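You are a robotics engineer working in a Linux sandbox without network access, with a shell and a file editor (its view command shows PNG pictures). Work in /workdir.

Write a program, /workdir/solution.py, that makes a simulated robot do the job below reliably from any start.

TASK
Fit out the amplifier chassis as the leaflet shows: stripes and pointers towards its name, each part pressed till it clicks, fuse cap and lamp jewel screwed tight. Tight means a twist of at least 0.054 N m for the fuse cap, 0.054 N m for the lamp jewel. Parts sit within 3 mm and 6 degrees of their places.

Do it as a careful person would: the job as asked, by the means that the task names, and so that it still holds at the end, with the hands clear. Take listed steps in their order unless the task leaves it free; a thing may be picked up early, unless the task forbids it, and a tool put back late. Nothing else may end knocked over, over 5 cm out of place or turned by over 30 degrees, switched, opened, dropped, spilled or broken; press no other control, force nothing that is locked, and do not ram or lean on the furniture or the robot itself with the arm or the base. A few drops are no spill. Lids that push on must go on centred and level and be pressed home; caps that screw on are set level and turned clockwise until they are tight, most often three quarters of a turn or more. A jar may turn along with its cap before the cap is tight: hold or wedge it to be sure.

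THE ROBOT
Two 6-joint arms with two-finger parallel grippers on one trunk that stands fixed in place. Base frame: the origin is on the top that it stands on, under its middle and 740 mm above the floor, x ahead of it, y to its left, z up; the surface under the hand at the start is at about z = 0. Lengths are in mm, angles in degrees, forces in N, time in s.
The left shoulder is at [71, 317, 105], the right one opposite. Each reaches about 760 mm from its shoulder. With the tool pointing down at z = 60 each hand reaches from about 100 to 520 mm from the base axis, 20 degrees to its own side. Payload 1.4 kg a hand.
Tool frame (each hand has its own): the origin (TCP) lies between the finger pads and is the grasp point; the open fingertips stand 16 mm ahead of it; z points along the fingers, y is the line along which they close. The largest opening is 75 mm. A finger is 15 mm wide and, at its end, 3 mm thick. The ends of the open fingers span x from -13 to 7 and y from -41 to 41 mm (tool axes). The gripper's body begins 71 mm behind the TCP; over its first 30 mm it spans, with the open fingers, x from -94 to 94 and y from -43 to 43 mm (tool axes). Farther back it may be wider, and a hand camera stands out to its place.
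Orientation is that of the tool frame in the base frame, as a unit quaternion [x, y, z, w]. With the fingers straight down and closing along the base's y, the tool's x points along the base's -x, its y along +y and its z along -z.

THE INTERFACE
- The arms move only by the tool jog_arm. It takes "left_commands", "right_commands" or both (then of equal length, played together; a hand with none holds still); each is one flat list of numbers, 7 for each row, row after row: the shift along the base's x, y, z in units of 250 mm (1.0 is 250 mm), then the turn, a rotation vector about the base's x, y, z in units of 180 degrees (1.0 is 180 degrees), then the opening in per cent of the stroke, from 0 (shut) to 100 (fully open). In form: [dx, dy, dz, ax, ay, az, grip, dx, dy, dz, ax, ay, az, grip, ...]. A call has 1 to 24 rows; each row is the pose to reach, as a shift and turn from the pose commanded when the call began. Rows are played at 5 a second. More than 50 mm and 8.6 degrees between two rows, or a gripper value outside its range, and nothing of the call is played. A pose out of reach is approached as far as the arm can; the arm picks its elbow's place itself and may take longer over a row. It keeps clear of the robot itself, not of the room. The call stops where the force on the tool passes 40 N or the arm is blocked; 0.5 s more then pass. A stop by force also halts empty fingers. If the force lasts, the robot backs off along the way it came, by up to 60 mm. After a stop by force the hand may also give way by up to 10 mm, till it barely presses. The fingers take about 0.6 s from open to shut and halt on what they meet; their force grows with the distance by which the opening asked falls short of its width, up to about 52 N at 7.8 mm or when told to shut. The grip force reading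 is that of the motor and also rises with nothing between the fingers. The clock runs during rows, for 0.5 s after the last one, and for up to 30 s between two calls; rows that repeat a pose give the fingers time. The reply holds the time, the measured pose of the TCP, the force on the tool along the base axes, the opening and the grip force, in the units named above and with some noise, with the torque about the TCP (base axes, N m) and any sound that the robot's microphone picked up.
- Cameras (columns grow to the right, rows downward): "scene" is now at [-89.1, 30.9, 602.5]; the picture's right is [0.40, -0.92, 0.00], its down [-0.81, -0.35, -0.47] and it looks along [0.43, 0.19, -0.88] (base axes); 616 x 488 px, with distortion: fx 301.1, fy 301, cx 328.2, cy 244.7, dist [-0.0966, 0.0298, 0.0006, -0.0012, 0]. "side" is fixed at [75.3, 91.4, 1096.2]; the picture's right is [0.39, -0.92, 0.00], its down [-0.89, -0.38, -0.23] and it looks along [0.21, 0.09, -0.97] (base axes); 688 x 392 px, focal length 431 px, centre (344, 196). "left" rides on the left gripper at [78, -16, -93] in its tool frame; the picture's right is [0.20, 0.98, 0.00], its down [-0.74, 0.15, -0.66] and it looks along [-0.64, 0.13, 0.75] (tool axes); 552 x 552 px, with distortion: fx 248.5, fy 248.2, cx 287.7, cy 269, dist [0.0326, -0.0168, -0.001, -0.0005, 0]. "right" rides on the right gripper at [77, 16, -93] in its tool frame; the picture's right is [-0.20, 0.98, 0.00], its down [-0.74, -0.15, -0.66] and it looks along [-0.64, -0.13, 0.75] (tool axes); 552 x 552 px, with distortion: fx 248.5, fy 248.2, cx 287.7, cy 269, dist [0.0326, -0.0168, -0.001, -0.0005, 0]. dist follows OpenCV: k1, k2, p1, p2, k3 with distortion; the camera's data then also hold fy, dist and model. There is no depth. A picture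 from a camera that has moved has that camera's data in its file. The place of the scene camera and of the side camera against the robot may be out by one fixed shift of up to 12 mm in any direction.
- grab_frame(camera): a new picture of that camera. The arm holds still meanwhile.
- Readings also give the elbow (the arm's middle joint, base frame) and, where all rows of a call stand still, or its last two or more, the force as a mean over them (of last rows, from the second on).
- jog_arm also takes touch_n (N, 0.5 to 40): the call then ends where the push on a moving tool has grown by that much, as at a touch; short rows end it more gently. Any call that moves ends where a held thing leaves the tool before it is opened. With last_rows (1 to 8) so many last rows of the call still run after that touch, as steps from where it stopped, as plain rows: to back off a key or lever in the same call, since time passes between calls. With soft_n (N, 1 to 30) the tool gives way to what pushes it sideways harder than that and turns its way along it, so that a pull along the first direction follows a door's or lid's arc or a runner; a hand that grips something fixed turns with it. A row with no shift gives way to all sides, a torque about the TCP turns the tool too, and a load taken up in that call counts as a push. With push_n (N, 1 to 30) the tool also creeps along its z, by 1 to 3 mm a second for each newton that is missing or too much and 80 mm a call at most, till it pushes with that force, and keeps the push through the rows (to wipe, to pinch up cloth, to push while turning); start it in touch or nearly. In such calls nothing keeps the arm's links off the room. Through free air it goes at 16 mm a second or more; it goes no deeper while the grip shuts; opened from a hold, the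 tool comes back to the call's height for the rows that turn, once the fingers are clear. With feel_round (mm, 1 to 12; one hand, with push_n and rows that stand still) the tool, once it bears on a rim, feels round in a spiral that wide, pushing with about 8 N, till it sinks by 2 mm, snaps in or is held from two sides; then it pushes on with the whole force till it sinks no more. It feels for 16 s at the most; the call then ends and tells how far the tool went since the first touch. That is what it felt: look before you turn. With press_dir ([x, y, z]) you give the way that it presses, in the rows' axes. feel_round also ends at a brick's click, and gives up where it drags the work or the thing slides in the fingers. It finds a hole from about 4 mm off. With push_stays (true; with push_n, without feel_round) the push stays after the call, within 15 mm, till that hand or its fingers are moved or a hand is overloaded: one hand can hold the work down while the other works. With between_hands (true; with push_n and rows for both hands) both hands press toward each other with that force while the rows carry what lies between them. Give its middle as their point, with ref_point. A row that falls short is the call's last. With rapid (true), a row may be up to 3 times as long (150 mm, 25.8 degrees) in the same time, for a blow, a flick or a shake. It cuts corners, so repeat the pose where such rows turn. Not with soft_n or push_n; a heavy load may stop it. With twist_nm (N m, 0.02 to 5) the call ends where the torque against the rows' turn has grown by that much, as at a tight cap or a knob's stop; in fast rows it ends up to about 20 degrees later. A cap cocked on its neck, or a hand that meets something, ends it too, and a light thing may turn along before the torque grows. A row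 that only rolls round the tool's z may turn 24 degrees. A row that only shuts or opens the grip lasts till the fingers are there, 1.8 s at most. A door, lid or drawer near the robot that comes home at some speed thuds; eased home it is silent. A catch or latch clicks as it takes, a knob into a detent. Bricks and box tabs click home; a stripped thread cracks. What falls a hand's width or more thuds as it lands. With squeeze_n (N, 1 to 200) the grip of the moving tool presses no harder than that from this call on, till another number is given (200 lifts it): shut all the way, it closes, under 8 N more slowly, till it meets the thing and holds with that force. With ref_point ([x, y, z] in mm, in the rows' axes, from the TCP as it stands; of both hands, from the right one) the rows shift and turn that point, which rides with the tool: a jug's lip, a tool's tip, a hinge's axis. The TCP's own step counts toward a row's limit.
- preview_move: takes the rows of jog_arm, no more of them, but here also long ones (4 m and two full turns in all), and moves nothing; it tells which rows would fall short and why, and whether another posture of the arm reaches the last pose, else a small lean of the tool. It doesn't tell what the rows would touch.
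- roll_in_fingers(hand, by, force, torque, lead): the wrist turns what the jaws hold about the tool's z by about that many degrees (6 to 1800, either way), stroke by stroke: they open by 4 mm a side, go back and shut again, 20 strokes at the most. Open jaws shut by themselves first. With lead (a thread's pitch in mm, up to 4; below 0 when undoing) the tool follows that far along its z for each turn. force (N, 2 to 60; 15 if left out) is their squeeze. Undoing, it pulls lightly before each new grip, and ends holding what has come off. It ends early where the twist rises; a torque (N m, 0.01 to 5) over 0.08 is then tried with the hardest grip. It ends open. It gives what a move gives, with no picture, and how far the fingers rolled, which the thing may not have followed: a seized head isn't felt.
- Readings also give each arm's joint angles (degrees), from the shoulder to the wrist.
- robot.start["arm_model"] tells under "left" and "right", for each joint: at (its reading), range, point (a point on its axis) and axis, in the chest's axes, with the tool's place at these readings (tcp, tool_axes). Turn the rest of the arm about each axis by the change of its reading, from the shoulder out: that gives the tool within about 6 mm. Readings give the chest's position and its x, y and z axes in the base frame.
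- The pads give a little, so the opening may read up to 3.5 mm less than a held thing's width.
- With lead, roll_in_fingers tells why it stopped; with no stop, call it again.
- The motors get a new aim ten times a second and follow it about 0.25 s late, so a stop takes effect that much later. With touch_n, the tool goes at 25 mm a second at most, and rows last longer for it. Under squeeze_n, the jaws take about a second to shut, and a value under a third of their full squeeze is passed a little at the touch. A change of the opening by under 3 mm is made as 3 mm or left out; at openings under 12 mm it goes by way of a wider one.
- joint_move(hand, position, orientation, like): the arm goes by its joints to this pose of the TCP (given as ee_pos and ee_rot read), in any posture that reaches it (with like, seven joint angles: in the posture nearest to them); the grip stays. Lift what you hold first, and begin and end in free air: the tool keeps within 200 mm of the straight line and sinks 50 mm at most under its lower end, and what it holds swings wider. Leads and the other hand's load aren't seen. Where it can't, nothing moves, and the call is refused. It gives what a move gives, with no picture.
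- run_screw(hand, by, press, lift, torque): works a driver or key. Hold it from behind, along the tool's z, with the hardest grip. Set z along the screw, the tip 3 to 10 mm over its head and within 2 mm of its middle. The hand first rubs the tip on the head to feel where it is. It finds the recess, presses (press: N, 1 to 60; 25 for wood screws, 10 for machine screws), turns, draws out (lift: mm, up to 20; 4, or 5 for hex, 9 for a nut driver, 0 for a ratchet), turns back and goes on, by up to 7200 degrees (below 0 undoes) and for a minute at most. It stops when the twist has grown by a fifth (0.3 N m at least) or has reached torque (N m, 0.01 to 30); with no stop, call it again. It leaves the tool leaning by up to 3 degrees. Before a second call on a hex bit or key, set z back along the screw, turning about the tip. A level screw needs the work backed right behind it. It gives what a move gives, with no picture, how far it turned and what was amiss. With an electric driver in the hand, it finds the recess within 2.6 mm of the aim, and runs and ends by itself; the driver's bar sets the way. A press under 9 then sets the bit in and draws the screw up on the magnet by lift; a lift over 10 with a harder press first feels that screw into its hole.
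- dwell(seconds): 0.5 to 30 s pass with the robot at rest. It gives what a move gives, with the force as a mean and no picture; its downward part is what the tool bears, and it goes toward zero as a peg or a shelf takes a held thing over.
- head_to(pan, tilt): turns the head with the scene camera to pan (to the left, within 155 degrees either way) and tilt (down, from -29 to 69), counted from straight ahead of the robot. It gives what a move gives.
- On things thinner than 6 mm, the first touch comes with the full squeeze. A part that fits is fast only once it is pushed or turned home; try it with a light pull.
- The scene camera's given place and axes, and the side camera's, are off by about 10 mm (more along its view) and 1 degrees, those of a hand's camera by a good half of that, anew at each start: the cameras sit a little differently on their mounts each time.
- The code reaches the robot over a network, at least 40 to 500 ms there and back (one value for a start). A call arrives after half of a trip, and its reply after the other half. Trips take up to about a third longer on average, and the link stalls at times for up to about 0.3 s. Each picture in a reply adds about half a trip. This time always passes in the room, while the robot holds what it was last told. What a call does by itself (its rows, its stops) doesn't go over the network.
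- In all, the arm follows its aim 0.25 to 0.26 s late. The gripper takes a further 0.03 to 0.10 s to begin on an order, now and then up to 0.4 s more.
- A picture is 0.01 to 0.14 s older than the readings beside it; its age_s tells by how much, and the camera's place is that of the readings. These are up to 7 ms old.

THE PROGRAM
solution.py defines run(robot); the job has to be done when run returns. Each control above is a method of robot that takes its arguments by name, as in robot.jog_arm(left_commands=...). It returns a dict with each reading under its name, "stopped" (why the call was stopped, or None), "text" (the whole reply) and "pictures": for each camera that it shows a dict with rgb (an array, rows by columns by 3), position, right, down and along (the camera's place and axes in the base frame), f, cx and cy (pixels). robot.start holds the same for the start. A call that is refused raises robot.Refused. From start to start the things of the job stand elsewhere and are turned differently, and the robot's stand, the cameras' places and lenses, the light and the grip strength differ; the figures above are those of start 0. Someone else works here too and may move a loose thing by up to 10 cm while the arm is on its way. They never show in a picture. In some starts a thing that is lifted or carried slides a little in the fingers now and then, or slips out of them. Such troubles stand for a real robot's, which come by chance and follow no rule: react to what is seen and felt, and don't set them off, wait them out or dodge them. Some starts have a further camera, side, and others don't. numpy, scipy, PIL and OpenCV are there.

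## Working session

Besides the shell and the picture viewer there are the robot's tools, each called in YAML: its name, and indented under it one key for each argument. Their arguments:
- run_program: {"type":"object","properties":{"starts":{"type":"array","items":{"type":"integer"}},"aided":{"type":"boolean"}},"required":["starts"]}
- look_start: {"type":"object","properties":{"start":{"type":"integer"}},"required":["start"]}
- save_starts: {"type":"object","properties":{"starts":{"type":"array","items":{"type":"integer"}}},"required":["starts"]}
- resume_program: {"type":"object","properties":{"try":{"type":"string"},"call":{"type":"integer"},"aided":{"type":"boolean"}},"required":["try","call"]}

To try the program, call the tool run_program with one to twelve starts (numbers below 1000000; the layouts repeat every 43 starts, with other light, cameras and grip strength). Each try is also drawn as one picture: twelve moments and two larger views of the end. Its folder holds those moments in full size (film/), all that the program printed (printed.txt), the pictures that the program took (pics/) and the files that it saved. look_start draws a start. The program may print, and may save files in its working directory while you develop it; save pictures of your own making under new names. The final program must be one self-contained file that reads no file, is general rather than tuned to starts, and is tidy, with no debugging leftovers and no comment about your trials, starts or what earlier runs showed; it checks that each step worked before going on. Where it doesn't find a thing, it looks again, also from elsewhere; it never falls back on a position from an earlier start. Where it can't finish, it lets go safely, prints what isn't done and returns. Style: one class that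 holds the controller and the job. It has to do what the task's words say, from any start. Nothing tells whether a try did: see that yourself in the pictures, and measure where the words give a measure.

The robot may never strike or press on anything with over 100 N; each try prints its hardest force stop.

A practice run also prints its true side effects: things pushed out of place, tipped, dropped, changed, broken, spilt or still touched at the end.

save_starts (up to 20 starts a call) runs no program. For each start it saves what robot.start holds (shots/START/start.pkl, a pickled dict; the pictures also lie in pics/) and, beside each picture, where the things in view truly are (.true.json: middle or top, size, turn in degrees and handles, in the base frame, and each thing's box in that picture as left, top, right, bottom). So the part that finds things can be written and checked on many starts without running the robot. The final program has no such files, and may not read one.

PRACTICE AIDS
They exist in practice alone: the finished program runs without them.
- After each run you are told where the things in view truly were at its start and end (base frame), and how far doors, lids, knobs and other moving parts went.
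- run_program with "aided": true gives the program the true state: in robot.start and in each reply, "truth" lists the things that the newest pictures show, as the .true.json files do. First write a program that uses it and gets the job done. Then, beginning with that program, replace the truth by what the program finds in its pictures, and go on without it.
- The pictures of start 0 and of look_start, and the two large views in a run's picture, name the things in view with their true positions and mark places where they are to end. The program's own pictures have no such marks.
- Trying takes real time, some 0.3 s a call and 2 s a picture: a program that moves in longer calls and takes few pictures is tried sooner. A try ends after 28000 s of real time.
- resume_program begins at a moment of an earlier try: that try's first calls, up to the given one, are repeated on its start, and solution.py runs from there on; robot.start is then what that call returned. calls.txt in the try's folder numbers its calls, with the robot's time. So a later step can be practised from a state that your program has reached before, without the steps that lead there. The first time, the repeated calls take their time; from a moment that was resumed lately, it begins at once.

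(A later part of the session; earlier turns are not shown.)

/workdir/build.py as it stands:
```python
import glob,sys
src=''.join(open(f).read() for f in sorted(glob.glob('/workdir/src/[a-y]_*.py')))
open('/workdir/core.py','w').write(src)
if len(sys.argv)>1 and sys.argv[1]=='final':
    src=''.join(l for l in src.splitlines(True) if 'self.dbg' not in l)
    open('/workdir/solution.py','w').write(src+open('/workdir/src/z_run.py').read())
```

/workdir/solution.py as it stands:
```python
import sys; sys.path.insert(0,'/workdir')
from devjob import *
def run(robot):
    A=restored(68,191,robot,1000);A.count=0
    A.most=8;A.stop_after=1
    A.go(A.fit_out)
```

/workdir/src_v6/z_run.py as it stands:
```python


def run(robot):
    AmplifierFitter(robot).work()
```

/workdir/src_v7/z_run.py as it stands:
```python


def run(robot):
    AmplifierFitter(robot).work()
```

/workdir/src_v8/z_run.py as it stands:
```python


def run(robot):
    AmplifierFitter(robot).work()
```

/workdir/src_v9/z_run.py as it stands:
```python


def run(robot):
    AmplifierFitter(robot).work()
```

View /workdir/v/a.png

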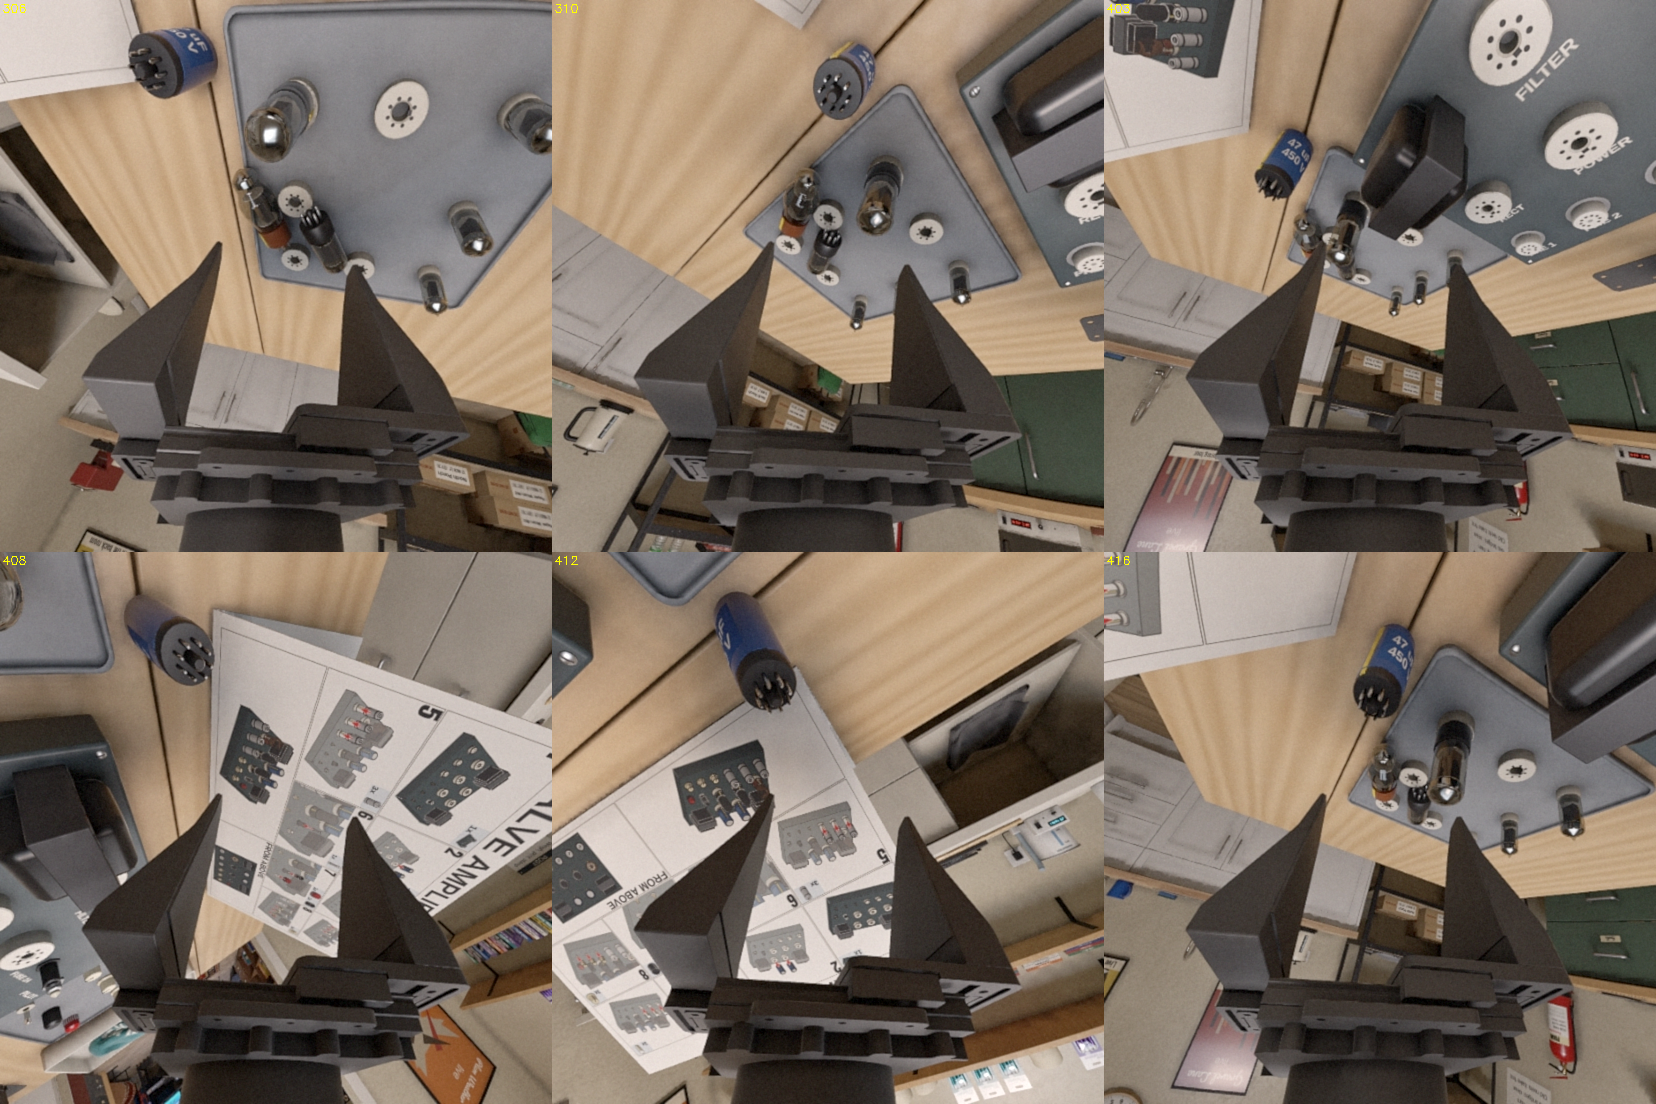

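```bash
cd /workdir; cat src/i_hand.py
```

```text
    # ------------------------------------------------------------ handling a part

    def holds(self, hand):
        return self.reply[hand + "_opening"] > max(self.held[hand].kind.width - 7, 2.5)

    def pick(self, move):
        """Takes a part and lifts it clear of its holder."""
        hand, part, kind = move.hand, move.part, move.part.kind
        tool, planned = part.pose @ move.grasp, part.pose
        self.set_opening(hand, kind.opening)
        self.travel(hand, self.joints_for(hand, tool @ shift(0, 0, -move.retreat)))
        for attempt in range(5):
            self.settle(hand)
            view = self.steady_view(hand)
            if not self.measure(part, [view]) and not part.trusted:
                self.lose(part)
                self.glide(hand, tool @ shift(0, 0, -move.retreat))
                raise Setback(f"a {kind.name} is not where it was")
            turned = heading((inverse(planned) @ part.pose)[:3, 0])
            moved = np.linalg.norm((part.pose - planned)[:3, 3])
            if moved > 15 or attempt == 0 and (abs(turned) > 20 or moved > 6):
                raise Setback(f"a {kind.name} stands otherwise than it seemed")
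            tool = part.pose @ turn("z", -turned) @ move.grasp
            part.tried += [] if attempt else [tool]
            if attempt and (np.abs((inverse(view.tool) @ tool)[:3, 3]) < np.multiply((1.2, 1.5, 1.2), attempt)).all():
                break
            self.glide(hand, tool @ inverse(view.wobble))
        self.set_opening(hand, 0, squeeze_n=kind.squeeze)
        self.held[hand] = part
        if not self.holds(hand) or self.reply[hand + "_opening"] > 2 * kind.radius + 2:
            self.let_go(hand, move.retreat)
            self.lose(part)
            raise Setback(f"the {hand} hand did not get hold of a {kind.name}")
        part.in_hand = inverse(view.tool) @ part.pose
        part.in_hand = shift(0, -part.in_hand[1, 3], 0) @ part.in_hand
        if not (move.spot.final and kind.pointed):
            move.yaw += turned
        self.clicked, rise = bool(part.spot and part.spot.final), part.sunk + RISE
        part.sunk, part.spot, part.slid, part.snags = 0, None, False, 0
        part.lost_at, part.rejected, part.tried, part.missed = [], [], [], False
        part.shaky = part.lay = not is_upright(part.pose)
        self.glide(hand, shift(0, 0, rise) @ tool @ inverse(view.wobble), 6)
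        self.rise(hand, RISE)
        self.back_out(hand)

    def let_go(self, hand, retreat):
        """Opens the fingers and draws them back."""
        part, self.held[hand] = self.held[hand], None
        self.set_opening(hand, part.kind.opening)
        self.glide(hand, self.true_tool(hand, self.aimed_joints(hand)) @ shift(0, 0, -retreat))

    def measure_held(self, hand, view, turn_counts):
        """Measures how a part sits in the fingers: as before, unless it has clearly slid along its axis or tipped."""
        part = self.held[hand]
        kind, gripped, local = part.kind, view.tool @ part.in_hand, inverse(part.in_hand)
        frame = gripped @ shift(0, 0, local[2, 3]) @ turn("z", heading(local[:3, 1]) - 90)
        within = inverse(frame) @ gripped
        ends = lambda pose: project(view, carry(pose, [(0, 0, kind.stem * bool(kind.holder)), (0, 0, kind.height)]))
        shown = lambda pose: len(self.part_outline(view, part, pose, kind)[0]) + 1
        self.prepare([view], part)

        def fit(start, spread, reaches, penalty):
            part.pose, support = self.fit_part(part, start @ within, [view], spread, start, reaches=reaches)
            support *= min(shown(part.pose) / shown(gripped), 1) ** 0.5
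            stripe = self.stripe_scores(part, view, np.arange(-12, 13, 3))[0].max() if kind.stripe and part.turn_known else 0
            return support + 0.1 * self.paint_scores(kind, part.pose[None], [view])[0] + 0.4 * stripe - penalty, part.pose

        fits = [fit(frame @ shift(0, 0, z), (0.3, 0.3, 3, 0.2, 0.3, 0), (6, 2), kind.blur) for z in range(-24, 13, 6)]
        if part.shaky:
            aside = 3 if part.lay else 1
            spread = np.array((aside, 1e-3, 4, 1e-3, 10, 1e-3))
            painted = to_pose(search(lambda steps: self.paint_scores(kind, frame @ to_pose(steps) @ within, [view])
                                     - 0.01 * ((steps / spread) ** 2).sum(1), spread, 4, 600))
            for start in (painted, *turn("y", np.arange(-24, 25, 8))):
                fits.append(fit(frame @ start, (aside, 0, 4, 0, 5, 0), (12, 5, 2), 0.1 if part.lay else 0.12))
        firm = fit(frame, (0.3, 0.3, 0.3, 0.2, 0.3, 0), (3, 2), 0)[0]
        score, part.pose = max(fits, key=lambda found: found[0])
        self.dbg = firm, score, np.linalg.norm(ends(part.pose) - ends(gripped), axis=1).max()
        if score > firm and np.linalg.norm(ends(part.pose) - ends(gripped), axis=1).max() > 4:
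            part.slid, part.turn_known = True, False
        else:
            part.pose = gripped
        part.in_hand = inverse(view.tool) @ part.pose
        if turn_counts:
            self.find_turn(part, [view])
            if not part.turn_known:
                raise Setback(f"it does not show how a {kind.name} is turned")
            part.in_hand = inverse(view.tool) @ part.pose

    def sight_goal(self, hand, spot, yaw):
        """Looks at the held part and its spot; returns the tool's pose at which it is at home there."""
        part = self.held[hand]
        self.settle(hand)
        view = self.steady_view(hand)
        if not self.holds(hand):
            raise Setback(f"a {part.kind.name} has slipped out of the fingers")
        self.measure_held(hand, view, spot.final and part.kind.pointed)
        goal = self.where(spot) @ turn("z", yaw)
        if spot.fixture and (spot.landmark != "chassis" or view.marks < 4):
            expected = self.fixture_pose(spot)
            seen, support = self.fit_part(spot.fixture, expected, [view], (1.5, 1.5, 1.5, 0, 0, 0), reaches=(7, 2.5))
            self.dbg_holder = support
            if support > 0.45:
                goal = seen @ inverse(expected) @ goal
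        return goal @ inverse(part.in_hand) @ inverse(view.wobble)

    def lower(self, hand, tool, top, bottom):
        """Lowers the held part with a slight wobble; returns how far above its goal it stays."""
        count = 4 * int(min(top - bottom, 40) / 4)
        heights = [*np.linspace(top, bottom, count + 2), bottom, bottom]
        wobble = np.outer([1, 1, -1, -1] * (count // 4) + [0.5, -0.5, 0, 0], DITHER)
        self.play(hand, self.joints_for(hand, shift(0, 0, heights) @ tool) + wobble)
        return self.foot_gap(hand, self.held[hand], tool)[2]

    def foot_gap(self, hand, part, tool):
        """How far a part's foot is from where it would be with the tool at a pose."""
        return ((self.tool(hand) - tool) @ part.in_hand)[:3, 3]

    def press(self, hand, part, tool):
        """Presses a part straight down, harder and harder, till it clicks, leans or slides in the fingers.

        Pins that don't sink under a light push stand beside their holes; they are not forced."""
        joints = self.joints_for(hand, tool)
        lead = GIVE * self.levers(hand, joints, part.in_hand[:3, 3])
        forces = np.arange(part.kind.push + 13)
        forces = forces[self.strain(hand, joints, joints + np.outer(forces, lead)) < 1.05]
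        forces = np.linspace(0, forces[-1], int(forces[-1] / 6.4) + 2)
        aside, top = np.zeros(2), -np.inf
        try:
            for before, force in zip(forces, forces[1:]):
                gap = self.foot_gap(hand, part, tool)
                top = max(top, gap[2])
                beside = part.kind.holder and before > 10 and top - gap[2] < 1.6
                if self.clicked or beside or np.linalg.norm(gap[:2]) > 4 + 0.3 * before or gap[2] < -7:
                    break
                aside -= gap[:2]
                part.shaky |= force > 15
                joints = self.joints_for(hand, shift(*aside, 0) @ tool)
                self.play(hand, joints + np.outer([*np.linspace(before, force, 7)[1:], force], lead))
        except Setback:
            if not self.clicked:
                raise
        finally:
            eased = shift(0, 0, min(self.foot_gap(hand, part, tool)[2], 0)) @ tool
            self.follow(hand, [self.joints_for(hand, eased)], 8)
        if self.clicked and part.kind.holder:
            self.straighten(hand, eased)
        return self.clicked

    def straighten(self, hand, tool):
        """Brings a held part upright again if the push has left it leaning in its socket."""
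        aside = np.zeros(3)
        for _ in range(4):
            lean = (self.tool(hand) - tool)[:3, 3] * [1, 1, 0]
            if np.linalg.norm(lean) < 2.4:
                break
            aside -= 1.5 * lean
            for pose in (shift(*aside) @ tool, tool):
                self.follow(hand, [self.joints_for(hand, pose)], 8)
                self.play(hand, self.aimed_joints(hand) + SHAKE)

    def press_on_top(self, hand, part, tool):
        """Presses a part that stands on its seat home with the fingertips."""
        tips = carry(tool, [(0, 0, 16)])[0]
        tool = shift(*carry(part.pose, [(0, 0, part.kind.height + 1)])[0] - tips) @ tool
        part.in_hand = inverse(tool) @ part.pose
        self.set_opening(hand, 13)
        self.travel(hand, self.joints_for(hand, shift(0, 0, RISE) @ tool))
        self.settle(hand)
        self.glide(hand, tool, 6)
        self.clicked = False
        part.spot.done = self.press(hand, part, tool)
        self.rise(hand, 2 * RISE)

    def feel_height(self, hand, spot, tool):
        """Touches a holder's top with the held part's foot; returns the tool's height at which the part is at home in it."""
        steps = np.outer([1, -1], tool[:3, 1]) * min(spot.fixture.kind.radius, 11.5)
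        places = shift(*steps[:, :2].T, 0) @ tool
        beside = places[clearance(self.obstacles(hand), shift(0, 0, spot.sunk + 2) @ places, self.hand_points(hand)).argmax()]
        self.glide(hand, shift(0, 0, spot.sunk + RISE) @ beside, 6)
        for top, bottom in ((RISE, -10), (-10, -20)):
            error = self.lower(hand, beside, spot.sunk + top, spot.sunk + bottom) - (spot.sunk - 1)
            if error > bottom + 4:
                break
        self.glide(hand, shift(0, 0, spot.sunk + error + 6) @ beside, 6)
        return tool[2, 3] + error

    def insert(self, hand, spot, yaw, tool):
        """Brings the held part into a holder or seat, if need be trying round about, and presses it home there.

        A part that sticks halfway in a holder at a second try is left to slide in by itself.
        Returns the tool's pose at which the part is at home, and how far above that it has stayed."""
        part, felt = self.held[hand], None
        kind, rest, snaps = part.kind, part.kind.rest * spot.final, spot.final and part.kind.push > 0
        above = lambda height: shift(0, 0, spot.sunk + height) @ tool
        for attempt, offset in enumerate(np.array(PECKS if spot.final else PECKS[:1] + PECKS[:5], float)):
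            self.check_grip(hand, tool)
            if felt is None and not spot.final and (part.lay or part.slid):
                felt = tool[2, 3] = self.feel_height(hand, spot, tool)
            self.glide(hand, above(4), 6)
            tool = self.sight_goal(hand, spot, yaw)
            if felt is not None:
                tool[2, 3], offset = felt, 2 * offset
            tool = shift(*turn("z", heading(tool[:3, 1]) - 90)[:3, :2] @ offset) @ tool
            self.glide(hand, above(3), 6)
            self.clicked = False
            height = self.lower(hand, tool, spot.sunk + 3, rest - 5)
            depth = spot.sunk - rest
            slack = 6.5 if attempt and not spot.final else 4
            if height - rest < (max(4.5, depth / 3) if snaps else min(slack, 0.52 * depth)):
                if snaps and height - rest > 4.5:
                    tool = shift(0, 0, height - rest) @ tool
                if not snaps or self.press(hand, part, tool) or kind.holder is None:
                    return tool, height
            askew = spot.final and np.linalg.norm(self.foot_gap(hand, part, tool)[:2]) > 5
            self.glide(hand, above(6), 6)
            if askew:
                raise Setback(f"a {kind.name} is pushed aside at its place")
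        raise Setback(f"a {kind.name} does not go into its place")

    def check_grip(self, hand, tool):
        """Makes sure that the hand has room at a pose although its part has slid."""
        part = self.held[hand]
        if part.slid and clearance(self.obstacles(hand), tool, gripper_points(self.reply[hand + "_opening"])) < -1.5:
            raise Setback(f"a {part.kind.name} sits too badly in the fingers")

    def put(self, hand, spot, yaw, retreat):
        """Puts the held part into a spot or onto a bare place, and lets go."""
        part = self.held[hand]
        snaps = spot.final and part.kind.push > 0
        tool = self.where(spot) @ turn("z", yaw) @ inverse(part.in_hand)
        waits = self.joints_for(hand, shift(0, 0, spot.sunk + np.array([2, 1.5, 1]) * RISE) @ tool)
        self.travel(hand, waits[self.joint_room(hand, waits).clip(None, 1.5).argmax()])
        tool = self.sight_goal(hand, spot, yaw)
        if spot.sunk:
            tool, height = self.insert(hand, spot, yaw, tool)
        else:
            self.check_grip(hand, tool)
            self.glide(hand, shift(0, 0, RISE) @ tool, 6)
            height = self.lower(hand, tool, RISE, -5 if part.lay else -2)
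        part.pose = self.where(spot) @ turn("z", yaw)
        if not snaps:
            self.glide(hand, shift(0, 0, height - 1) @ tool)
        if spot.landmark in HANDS:
            self.set_landmark(spot.landmark, self.place(spot.landmark))
        self.note_support(part)
        self.let_go(hand, retreat)
        spot.done = self.clicked if snaps else spot.final and not part.kind.screwed
        if snaps and not spot.done:
            self.press_on_top(hand, part, tool)

    def set_aside(self, hand):
        """Stands or lays the held part wherever the hand can put it down; the oftener that fails, the more simply."""
        part, layers = self.held[hand], self.obstacles(hand)
        part.pose, part.slid, part.turn_known = self.tool(hand) @ part.in_hand, True, False
        part.snags += 1
        grasps = SimpleNamespace(tool=turn("z", AZIMUTHS)[None] @ inverse(part.in_hand), cost=np.zeros(1), retreat=np.full(1, 35))
        as_held = part.pose - shift(*part.pose[:2, 3], carry(part.pose, part.kind.cloud)[:, 2].min()) + np.eye(4)
        for pose in (None, part.kind.lying, as_held)[max(part.snags - 2, 0):]:
            spots = self.stands(part, layers) if pose is None else self.berths(part, layers, pose)
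            costs = np.array([self.grasp_costs(hand, part.kind, grasps, self.where(spot), layers, spot.sunk + RISE)[0] for spot in spots])
            if np.isfinite(costs).any():
                best, azimuth = np.unravel_index((costs + self.rng.uniform(0, 3, costs.shape)).argmin(), costs.shape)
                self.put(hand, spots[best], AZIMUTHS[azimuth], grasps.retreat[0])
                return self.check(part, hand)
        self.give_up(hand, layers)

    def give_up(self, hand, layers):
        """Lets go of a part however it sits in the fingers, as low as they get: over a bare place, or else where they are."""
        part, points = self.held[hand], self.hand_points(hand)
        places = np.array([self.where(spot) for spot in self.free_spots(part, layers, [turn("y", 180)])])
        if len(places) and part.snags < 7:
            tools = (places[:, None] @ turn("z", AZIMUTHS) @ shift(0, 0, -points[:, 2].max() - 2 * RISE)).reshape(-1, 4, 4)
            stations = shift(0, 0, [0, -1.5 * RISE]) @ tools[:, None]
            joints = self.joints_for(hand, stations)
            room = clearance(layers, stations, points).sum(1) + 5 * self.joint_room(hand, joints).min(1).clip(None, 5)
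            self.travel(hand, joints[(room + self.rng.uniform(0, 4, len(room))).argmax(), 0], layers)
        tool = self.true_tool(hand, self.aimed_joints(hand))
        try:
            for height in range(0, -200, -10):
                if self.lower(hand, tool, height, height - 10) > height - 5:
                    break
        finally:
            part.pose = self.tool(hand) @ part.in_hand
            self.lose(part)
            self.let_go(hand, 35)

    def screw(self, part):
        """Turns a cap that rests on its thread clockwise, stroke by stroke, till two strokes meet a clear twist."""
        kind, seat = part.kind, part.spot
        style = np.flatnonzero(kind.grasps.tilt == 0)[0]
        options = []
        for hand in HANDS:
            costs = self.grasp_costs(hand, kind, kind.grasps, self.where(seat), self.obstacles(hand, [part]), RISE)[style]
            for steps, first in product(range(4, 13), range(len(costs))):
                options.append((np.roll(costs, -first)[:steps + 1].max() - 0.6 * steps, hand, AZIMUTHS[first], 10 * steps))
        cost, hand, end, stroke = min(options)
        if not np.isfinite(cost):
            raise Setback(f"no hand has room to turn the {kind.name}")
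        retreat = kind.grasps.retreat[style]

        def tool(angle, height):
            return shift(0, 0, height) @ self.where(seat) @ turn("z", end + angle) @ kind.grasps.tool[style, 0]

        self.set_opening(hand, kind.opening)
        self.travel(hand, self.joints_for(hand, tool(stroke, kind.rest + retreat)))
        self.settle(hand)
        view = self.steady_view(hand)
        joints = lambda angles, height: self.joints_for(hand, tool(angles, height) @ inverse(view.wobble))
        self.glide(hand, tool(stroke, kind.rest) @ inverse(view.wobble))
        twists, marks = [], np.linspace(stroke, 0, int(stroke / 25) + 2)
        while not seat.done and len(twists) * stroke < MOST_TURNS * 360:
            height = kind.rest * max(1 - len(twists) * stroke / 720, 0) + 1
            self.follow(hand, joints(marks[::-1] if twists else marks[:1], height))
            self.settle(hand, 1.2)
            if self.set_opening(hand, 0, squeeze_n=kind.squeeze) < kind.width - 4.5:
                self.set_opening(hand, kind.opening)
                self.lose(part)
                break
            moments = []
            for start, stop in zip(marks, marks[1:]):
                self.follow(hand, joints(np.linspace(start, stop, 3)[1:], height - 7))
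                moments.append(self.reply[hand + "_moment"][2])
            self.follow(hand, joints(marks[-1:], height))
            self.set_opening(hand, kind.opening)
            twists.append(np.array(moments))
            twist = np.array(twists[-2:]) - np.median(twists[:2])
            seat.done = len(twists) > 2 and min(*twist.max(1), np.median(twist[-1])) > TIGHT
        self.glide(hand, tool(0, retreat))
        if not seat.done:
            raise Setback(f"the {kind.name} " + ("is not on its thread" if part.pose is None else "does not come tight"))
```

```bash
cd /workdir; cat src/j_job.py src/b_kinds.py
```

```text
    # ------------------------------------------------------------ the job

    def lay_out(self):
        """Lists the parts, their holders and their seats, the seats in the leaflet's order."""
        shapes = {name: make_shape(((0, 0), (radius, 0), (radius, height), (0, height)), (height,))
                  for name, (radius, height) in FIXTURES.items()}

        def fixture(name, x, y, z):
            return name and SimpleNamespace(name=name, kind=shapes[name], local=shift(x, y, z), sunk=0)

        for kind in self.kinds.values():
            for x, y, z in kind.seats:
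                self.seats.append(make_spot("chassis", shift(x, y, z), kind.stem, fixture(kind.socket, x, y, 0), kind))
            for tray, x, y, z in kind.slots:
                holder = fixture(kind.holder, x, y, TRAY_FLOOR)
                slot = make_spot(tray, shift(x, y, z), TRAY_FLOOR + holder.kind.height + 1 - z if holder else 0, holder)
                self.holders += [slot] if holder else []
                self.parts.append(SimpleNamespace(
                    kind=kind, slot=slot, pose=None, turn_known=False, lost_at=[], rejected=[], tried=[], missed=False))

    def spot_chassis(self):
        """The chassis' rough pose from the scene camera; the head looks round if it doesn't show at once."""
        score, chassis = self.find_chassis(self.grab("scene"))
        for pan, tilt in product((20, 45, -10, 70, -40), (60, 50)):
            if score < 0.37:
                self.take_reply(self.robot.head_to(pan=pan, tilt=tilt))
                score, chassis = max((score, chassis), self.find_chassis(self.grab("scene")), key=lambda found: found[0])
        return chassis

    def survey(self):
        """Finds the chassis, calibrates both arms on it and finds the parts that are in their places on the trays."""
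        self.forget()
        chassis = self.spot_chassis()
        self.set_landmark("chassis", chassis)
        for hand, side in HANDS.items():
            self.set_landmark(hand, chassis @ shift(0, -side * TRAY_OFFSET, -CHASSIS_TOP))
        self.lay_out()
        self.unseen = [carry(chassis, box_points(*box, top, top, 1.3)) for *box, top in UNSEEN]
        for hand in HANDS:
            self.hand_view(hand)
            self.rise(hand, 45)
        views = []
        for hand, point, distance in SURVEY:
            for _ in range(3):
                try:
                    views.append(self.look_at(hand, carry(self.chassis, [point])[0], distance, views[-3:]))
                    break
                except Setback as setback:
                    print(setback)
        self.anchor_again(views)
        if any(sum(view.marks for view in views if view.hand == hand) < 8 for hand in HANDS):
            raise Setback("the hands' cameras do not find the chassis")
        self.unseen = []
        near = lambda part: [view for view in views if view.hand == part.slot.landmark][-5:]
        for part in self.parts:
            part.pose = self.where(part.slot)
            self.note_support(part)
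        for part in self.parts:
            if not self.measure(part, near(part), 0.36):
                self.lose(part)
        self.surveyed = True
        for part in self.parts:
            if part.pose is None:
                self.locate(part, near(part))

    def open_seats(self):
        """The empty seats of the first of the leaflet's steps that isn't done; within a step their order is free."""
        steps = ([seat for seat in self.seats if seat.kind.name in names and not seat.done] for names in LEAFLET)
        return next(filter(None, steps), [])

    def loose_parts(self):
        return [part for part in self.parts if not is_seated(part)]

    def advance(self, seats):
        """Makes one move towards filling one of these seats."""
        self.recover()
        for part in self.loose_parts():
            if part.pose is None:
                self.locate(part)
        for part in self.loose_parts():
            if any(part.kind is seat.kind for seat in seats) and is_upright(part.pose):
                if is_on_thread(part):
                    return self.screw(part)
                if part.kind.pointed and not part.inspected:
                    part.inspected = True
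                    self.inspect(part)
        move = self.choose_move(seats)
        if move is None:
            for part in self.loose_parts():
                if part.kind is seats[0].kind:
                    part.rejected += [middle(part)] if part.trusted else []
                    self.lose(part)
            raise Setback(f"no hand can bring a {seats[0].kind.name} to its place")
        self.pick(move)
        self.put(move.hand, move.spot, move.yaw, move.retreat)
        self.check(move.part, move.hand)

    def check(self, part, hand):
        """Looks whether a part that was just let go has stayed, unless a click has told so or the fingers will."""
        if not (is_seated(part) and part.kind.push or is_on_thread(part)):
            self.take_reply(self.robot.dwell(seconds=0.5))
            if not self.measure(part, [self.steady_view(hand)]) and not is_seated(part):
                self.lose(part)
                raise Setback(f"a {part.kind.name} did not stay where it was put")

    def unseat(self):
        """Notes that a part has come out of its seat again: the one that is nearest to a hand."""
        seated = [part for part in self.parts if part.kind.push and is_seated(part)]
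        if seated:
            part = min(seated, key=lambda part: min(np.linalg.norm((part.pose - self.tool(hand))[:2, 3]) for hand in HANDS))
            part.spot.done = False
            self.lose(part)

    def recover(self):
        """After a setback: draws the hands clear, and puts down what they still hold."""
        for hand in HANDS:
            part = self.held[hand]
            if part is not None and not self.holds(hand):
                self.held[hand], part.pose = None, self.tool(hand) @ part.in_hand
                self.lose(part)
            self.back_out(hand)
            if self.held[hand] is not None:
                self.set_aside(hand)

    def persist(self, action, finished, tries):
        """Repeats an action till it has done its work; setbacks make the plans vary."""
        for _ in range(tries):
            if finished():
                break
            try:
                action()
                self.doubt /= 2
            except Exception as setback:
                print(setback)
                self.doubt = min(self.doubt + 1.5, 8)
                for side in HANDS if self.surveyed else ():
                    self.set_landmark(side, self.place(side))
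        return finished()

    def withdraw(self):
        self.recover()
        for hand in HANDS:
            self.travel(hand, PARKED)

    def fit_out(self):
        filled = lambda: sum(seat.done for seat in self.seats)
        for count in range(filled() + 1, len(self.seats) + 1):
            if not self.persist(lambda: self.advance(self.open_seats()), lambda: filled() >= count, MOST_MOVES):
                break
        self.persist(self.withdraw, lambda: all(map(self.is_parked, HANDS)) and not any(self.held.values()), 6)

    def work(self):
        if not self.persist(self.survey, lambda: self.surveyed, 3):
            print("the chassis was not found, so nothing is fitted")
            return
        self.fit_out()
        missing = [seat.kind.name for seat in self.seats if not seat.done]
        print("not fitted: " + ", ".join(missing) if missing else "the chassis is fitted out")

# ---------------------------------------------------------------- the parts (origin: foot; stripe and pointer face -x)

TINTS = ("dark", "smoky", "blue", "red", "cream", "yellow", "glinting", "streaked")
OCTAL_FOOT = ((0, 0), (3.9, 0), (3.9, 14))
STRIPE_WIDTH = 4.4
# profile: radius and height; rims: heights of its sharp edges; stripe: radius, from and to which height;
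# pointer: it has a dark line on its top; paints: radius, from and to which height, tint;
# lying_paints: those that it shows when it lies, if others; faint: its paints are easily mistaken for the furniture's;
# mouth: a radius that is dark at its open foot and light at its top;
# grips: heights to take it at; depth: how far ahead of the TCP it is held; bare: the fingertips stay above this height;
# stem: how deep it sits in its socket; rest: how far above its seat it stays unless pressed or screwed;
# clarity: how well its outline shows; blur: by how much a wrong pose may by chance fit a picture of it better than the right one;
# push: what presses it home (N); slots: where it waits (tray, x, y, height); seats: where it goes on the chassis.
KINDS = {
    "filter capacitor": dict(
        profile=(*OCTAL_FOOT, (16, 14), (16, 21), (16.4, 21.1), (16.4, 73), (15.6, 74.8), (12.5, 76.2), (0, 76.2)),
        rims=(14, 21, 76.2), stripe=(16.5, 14.6, 70),
        paints=((16, 14, 18, "dark"), (16, 28, 70, "blue")), blur=0.04,
        grips=(37, 50, 64), side_grips=(27, 39, 52, 66), depth=0, bare=15, squeeze=40,
        holder="octal", socket="octal", stem=14, rest=7.5, push=20,
        slots=[("left", 0, y, 7) for y in (-80, 80)], seats=[(72, -31, 0), (72, 31, 0)]),
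    "power valve": dict(
        profile=(*OCTAL_FOOT, (15.9, 14), (15.9, 36.8), (14.6, 36.9), (14.6, 79), (13.2, 83.4), (7.8, 89.2), (0, 91.8)),
        rims=(14, 36.8), stripe=(16.1, 14.3, 34.7),
        paints=((15, 16, 34, "dark"), (8, 44, 76, "dark")), blur=0.06,
        grips=(56, 70), side_grips=(26, 48, 60, 72), depth=0, bare=37, squeeze=30,
        holder="octal", socket="octal", stem=14, rest=7.5, push=26,
        slots=[("left", 77, y, 7) for y in (-80, 0)], seats=[(0, -28, 0), (0, 40, 0)]),
    "rectifier valve": dict(
        profile=(*OCTAL_FOOT, (16.2, 14), (16.2, 36.8), (14.1, 36.9), (17.2, 47.4), (19.6, 63), (18.2, 70.6),
                 (13.5, 80.6), (12.9, 89), (10, 93.8), (0, 99)),
        rims=(14, 36.8), stripe=(16.4, 14.4, 34.8),
        paints=((16, 16, 34, "red"), (8, 46, 70, "dark")), blur=0.06,
        grips=(63,), side_grips=(25, 63, 84), depth=0, bare=15, squeeze=30,
        holder="octal", socket="octal", stem=14, rest=7.5, push=26,
        slots=[("left", 77, 80, 7)], seats=[(0, 108, 0)]),
    "preamp valve": dict(
        profile=((0, 0), (6, 0), (6, 9), (10.6, 9), (10.6, 47), (9, 50.8), (1.2, 55.5), (1.1, 59), (0, 59)),
        rims=(), stripe=(10.8, 9.7, 42.9),
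        paints=((6, 20, 46, "dark"), (7, 14, 48, "glinting")), blur=0.12,
        grips=(28, 38), side_grips=(18, 29, 40), depth=0, bare=10, squeeze=30,
        holder="noval", socket="noval", stem=9, rest=6, push=20,
        slots=[("left", -77, y, 9) for y in (-80, 0, 80)], seats=[(-70, y, 2) for y in (18, 70, 122)]),
    "valve shield": dict(
        profile=((0, 1), (12.8, 1), (12.8, 13), (12.8, 14.6), (12.8, 52.4), (12.8, 54), (12.8, 65.6), (5.6, 65.6), (0, 65.6)),
        rims=(13, 14.6, 52.4, 54, 65.6), stripe=None,
        paints=((12, 6, 56, "smoky"), (0, 65.6, 65.6, "dark")), faint=True, clarity=0.85, blur=0.05,
        lying_paints=((12, 6, 60, "streaked"), (12, 1, 1, "glinting"), (10, 65, 65, "glinting"), (8, 1, 1, "dark")), mouth=8.5,
        grips=(38, 52), side_grips=(20, 38, 56), depth=0, bare=2, squeeze=60,
        holder=None, socket=None, stem=62, rest=3.5, push=26,
        slots=[("right", 77, y, 5) for y in (80, 0, -80)], seats=[(-70, y, -1.5) for y in (122, 70, 18)]),
    "glass fuse": dict(
        profile=((0, 0), (2.9, 0), (2.9, 33), (0, 33)),
        rims=(33,), stripe=None,
        paints=((1, 28, 31, "glinting"), (1, 2, 5, "glinting"), (1, 29, 32, "glinting")), faint=True, clarity=0.7, blur=0.22,
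        grips=(28,), side_grips=(16, 27), depth=11, bare=22, squeeze=25,
        holder="ring", socket="post", stem=20.5, rest=0, push=0,
        slots=[("right", -77, 80, 5)], seats=[(-4, -83, 0)]),
    "lamp jewel": dict(
        profile=((0, 0), (10.6, 0), (10.6, 17.7), (8.9, 20), (0, 20)),
        rims=(17.7,), stripe=None,
        paints=((8, 12, 19, "red"),), blur=0.05,
        grips=(11,), side_grips=(10,), depth=7, bare=1.5, squeeze=25,
        holder=None, socket="lamp", stem=16, rest=3, push=0,
        slots=[("right", -77, -80, 5)], seats=[(-16, -128, 1)]),
    "fuse cap": dict(
        profile=((0, 0), (11.1, 0), (11.1, 21.7), (8.6, 24.4), (0, 24.4)),
        rims=(21.7,), stripe=None,
        paints=((10, 5, 22, "dark"),), blur=0.06,
        grips=(14,), side_grips=(12,), depth=5, bare=2, squeeze=25,
        holder=None, socket="post", stem=8.5, rest=3, push=0,
        slots=[("right", -77, 0, 5)], seats=[(-4, -83, 12)]),
    "control knob": dict(
        profile=((0, 0), (13.5, 0), (13.5, 4), (10, 4), (10, 19.9), (0, 19.9)),
        rims=(4, 19.9), stripe=None, pointer=True,
        paints=((9, 6, 19, "cream"),), blur=0.05,
        grips=(15.5,), side_grips=(13,), depth=7.5, bare=6.5, squeeze=40,
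        holder=None, socket="shaft", stem=15, rest=4.3, push=20,
        slots=[("right", 0, y, 5) for y in (80, 0, -80)], seats=[(-70, y, 0) for y in (-32, -78, -124)]),
}

# ---------------------------------------------------------------- the job

LEAFLET = (("filter capacitor",), ("power valve", "rectifier valve"), ("preamp valve",), ("valve shield",),
           ("glass fuse",), ("lamp jewel", "fuse cap"), ("control knob",))
# The first views: hand, what it looks at (in the chassis' frame), from how far.
SURVEY = (("right", (-30, -70, 0), 190), ("right", (-30, -70, 0), 190), ("right", (0, -290, -30), 210),
          ("right", (30, -310, -30), 210), ("right", (-20, -330, -30), 210),
          ("left", (-30, 50, 0), 190), ("left", (-30, 50, 0), 190), ("left", (0, 290, -20), 220),
          ("left", (30, 330, -20), 220), ("left", (40, 430, -30), 220), ("left", (0, 440, -30), 220))
# What the hands keep clear of till they have seen the parts: from and to along x and y, top.
UNSEEN = ((-160, 170, 150, 560, 62), (-130, 130, -445, -175, 25))
RISE = 12.0
# How far ahead of the TCP a part may be held that is taken from the side.
SIDE_DEPTHS = (7, 11.5)
# What a move costs more that ends in a stopover, in which the hand's camera does not see the part's stripe,
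# or whose grasp is much like one that has just failed.
DETOUR, BLIND, FAILED = 6.0, 3.0, 6.0
# The cost of a move from which on it pays to take a neighbour out of the way first.
AWKWARD = 40.0
# How far (mm, degrees) the command may lie beyond the tool in a push; any further, and the arm counts as blocked.
MOST_LEAD = np.array([135, 25])
# Where a part is tried, in turn, round the place where its socket is seen: along the camera's sight and across it.
PECKS = ((0, 0), (1.8, 0), (-1.8, 0), (0, 1.5), (0, -1.5), (3.5, 0), (-3.5, 0))
# The twist beyond that of the loose thread at which a cap counts as tight (N m).
TIGHT = 0.1
MOST_TURNS = 5
MOST_MOVES = 24
```

```bash
cd /workdir; python3 build.py final; cp solution.py final_b.py; cp -r src src_v10; grep -n "dbg\|truth" solution.py | head; python3 -m pyflakes solution.py 2>/dev/null | head; wc -l solution.py
```

```text
2368 solution.py
```

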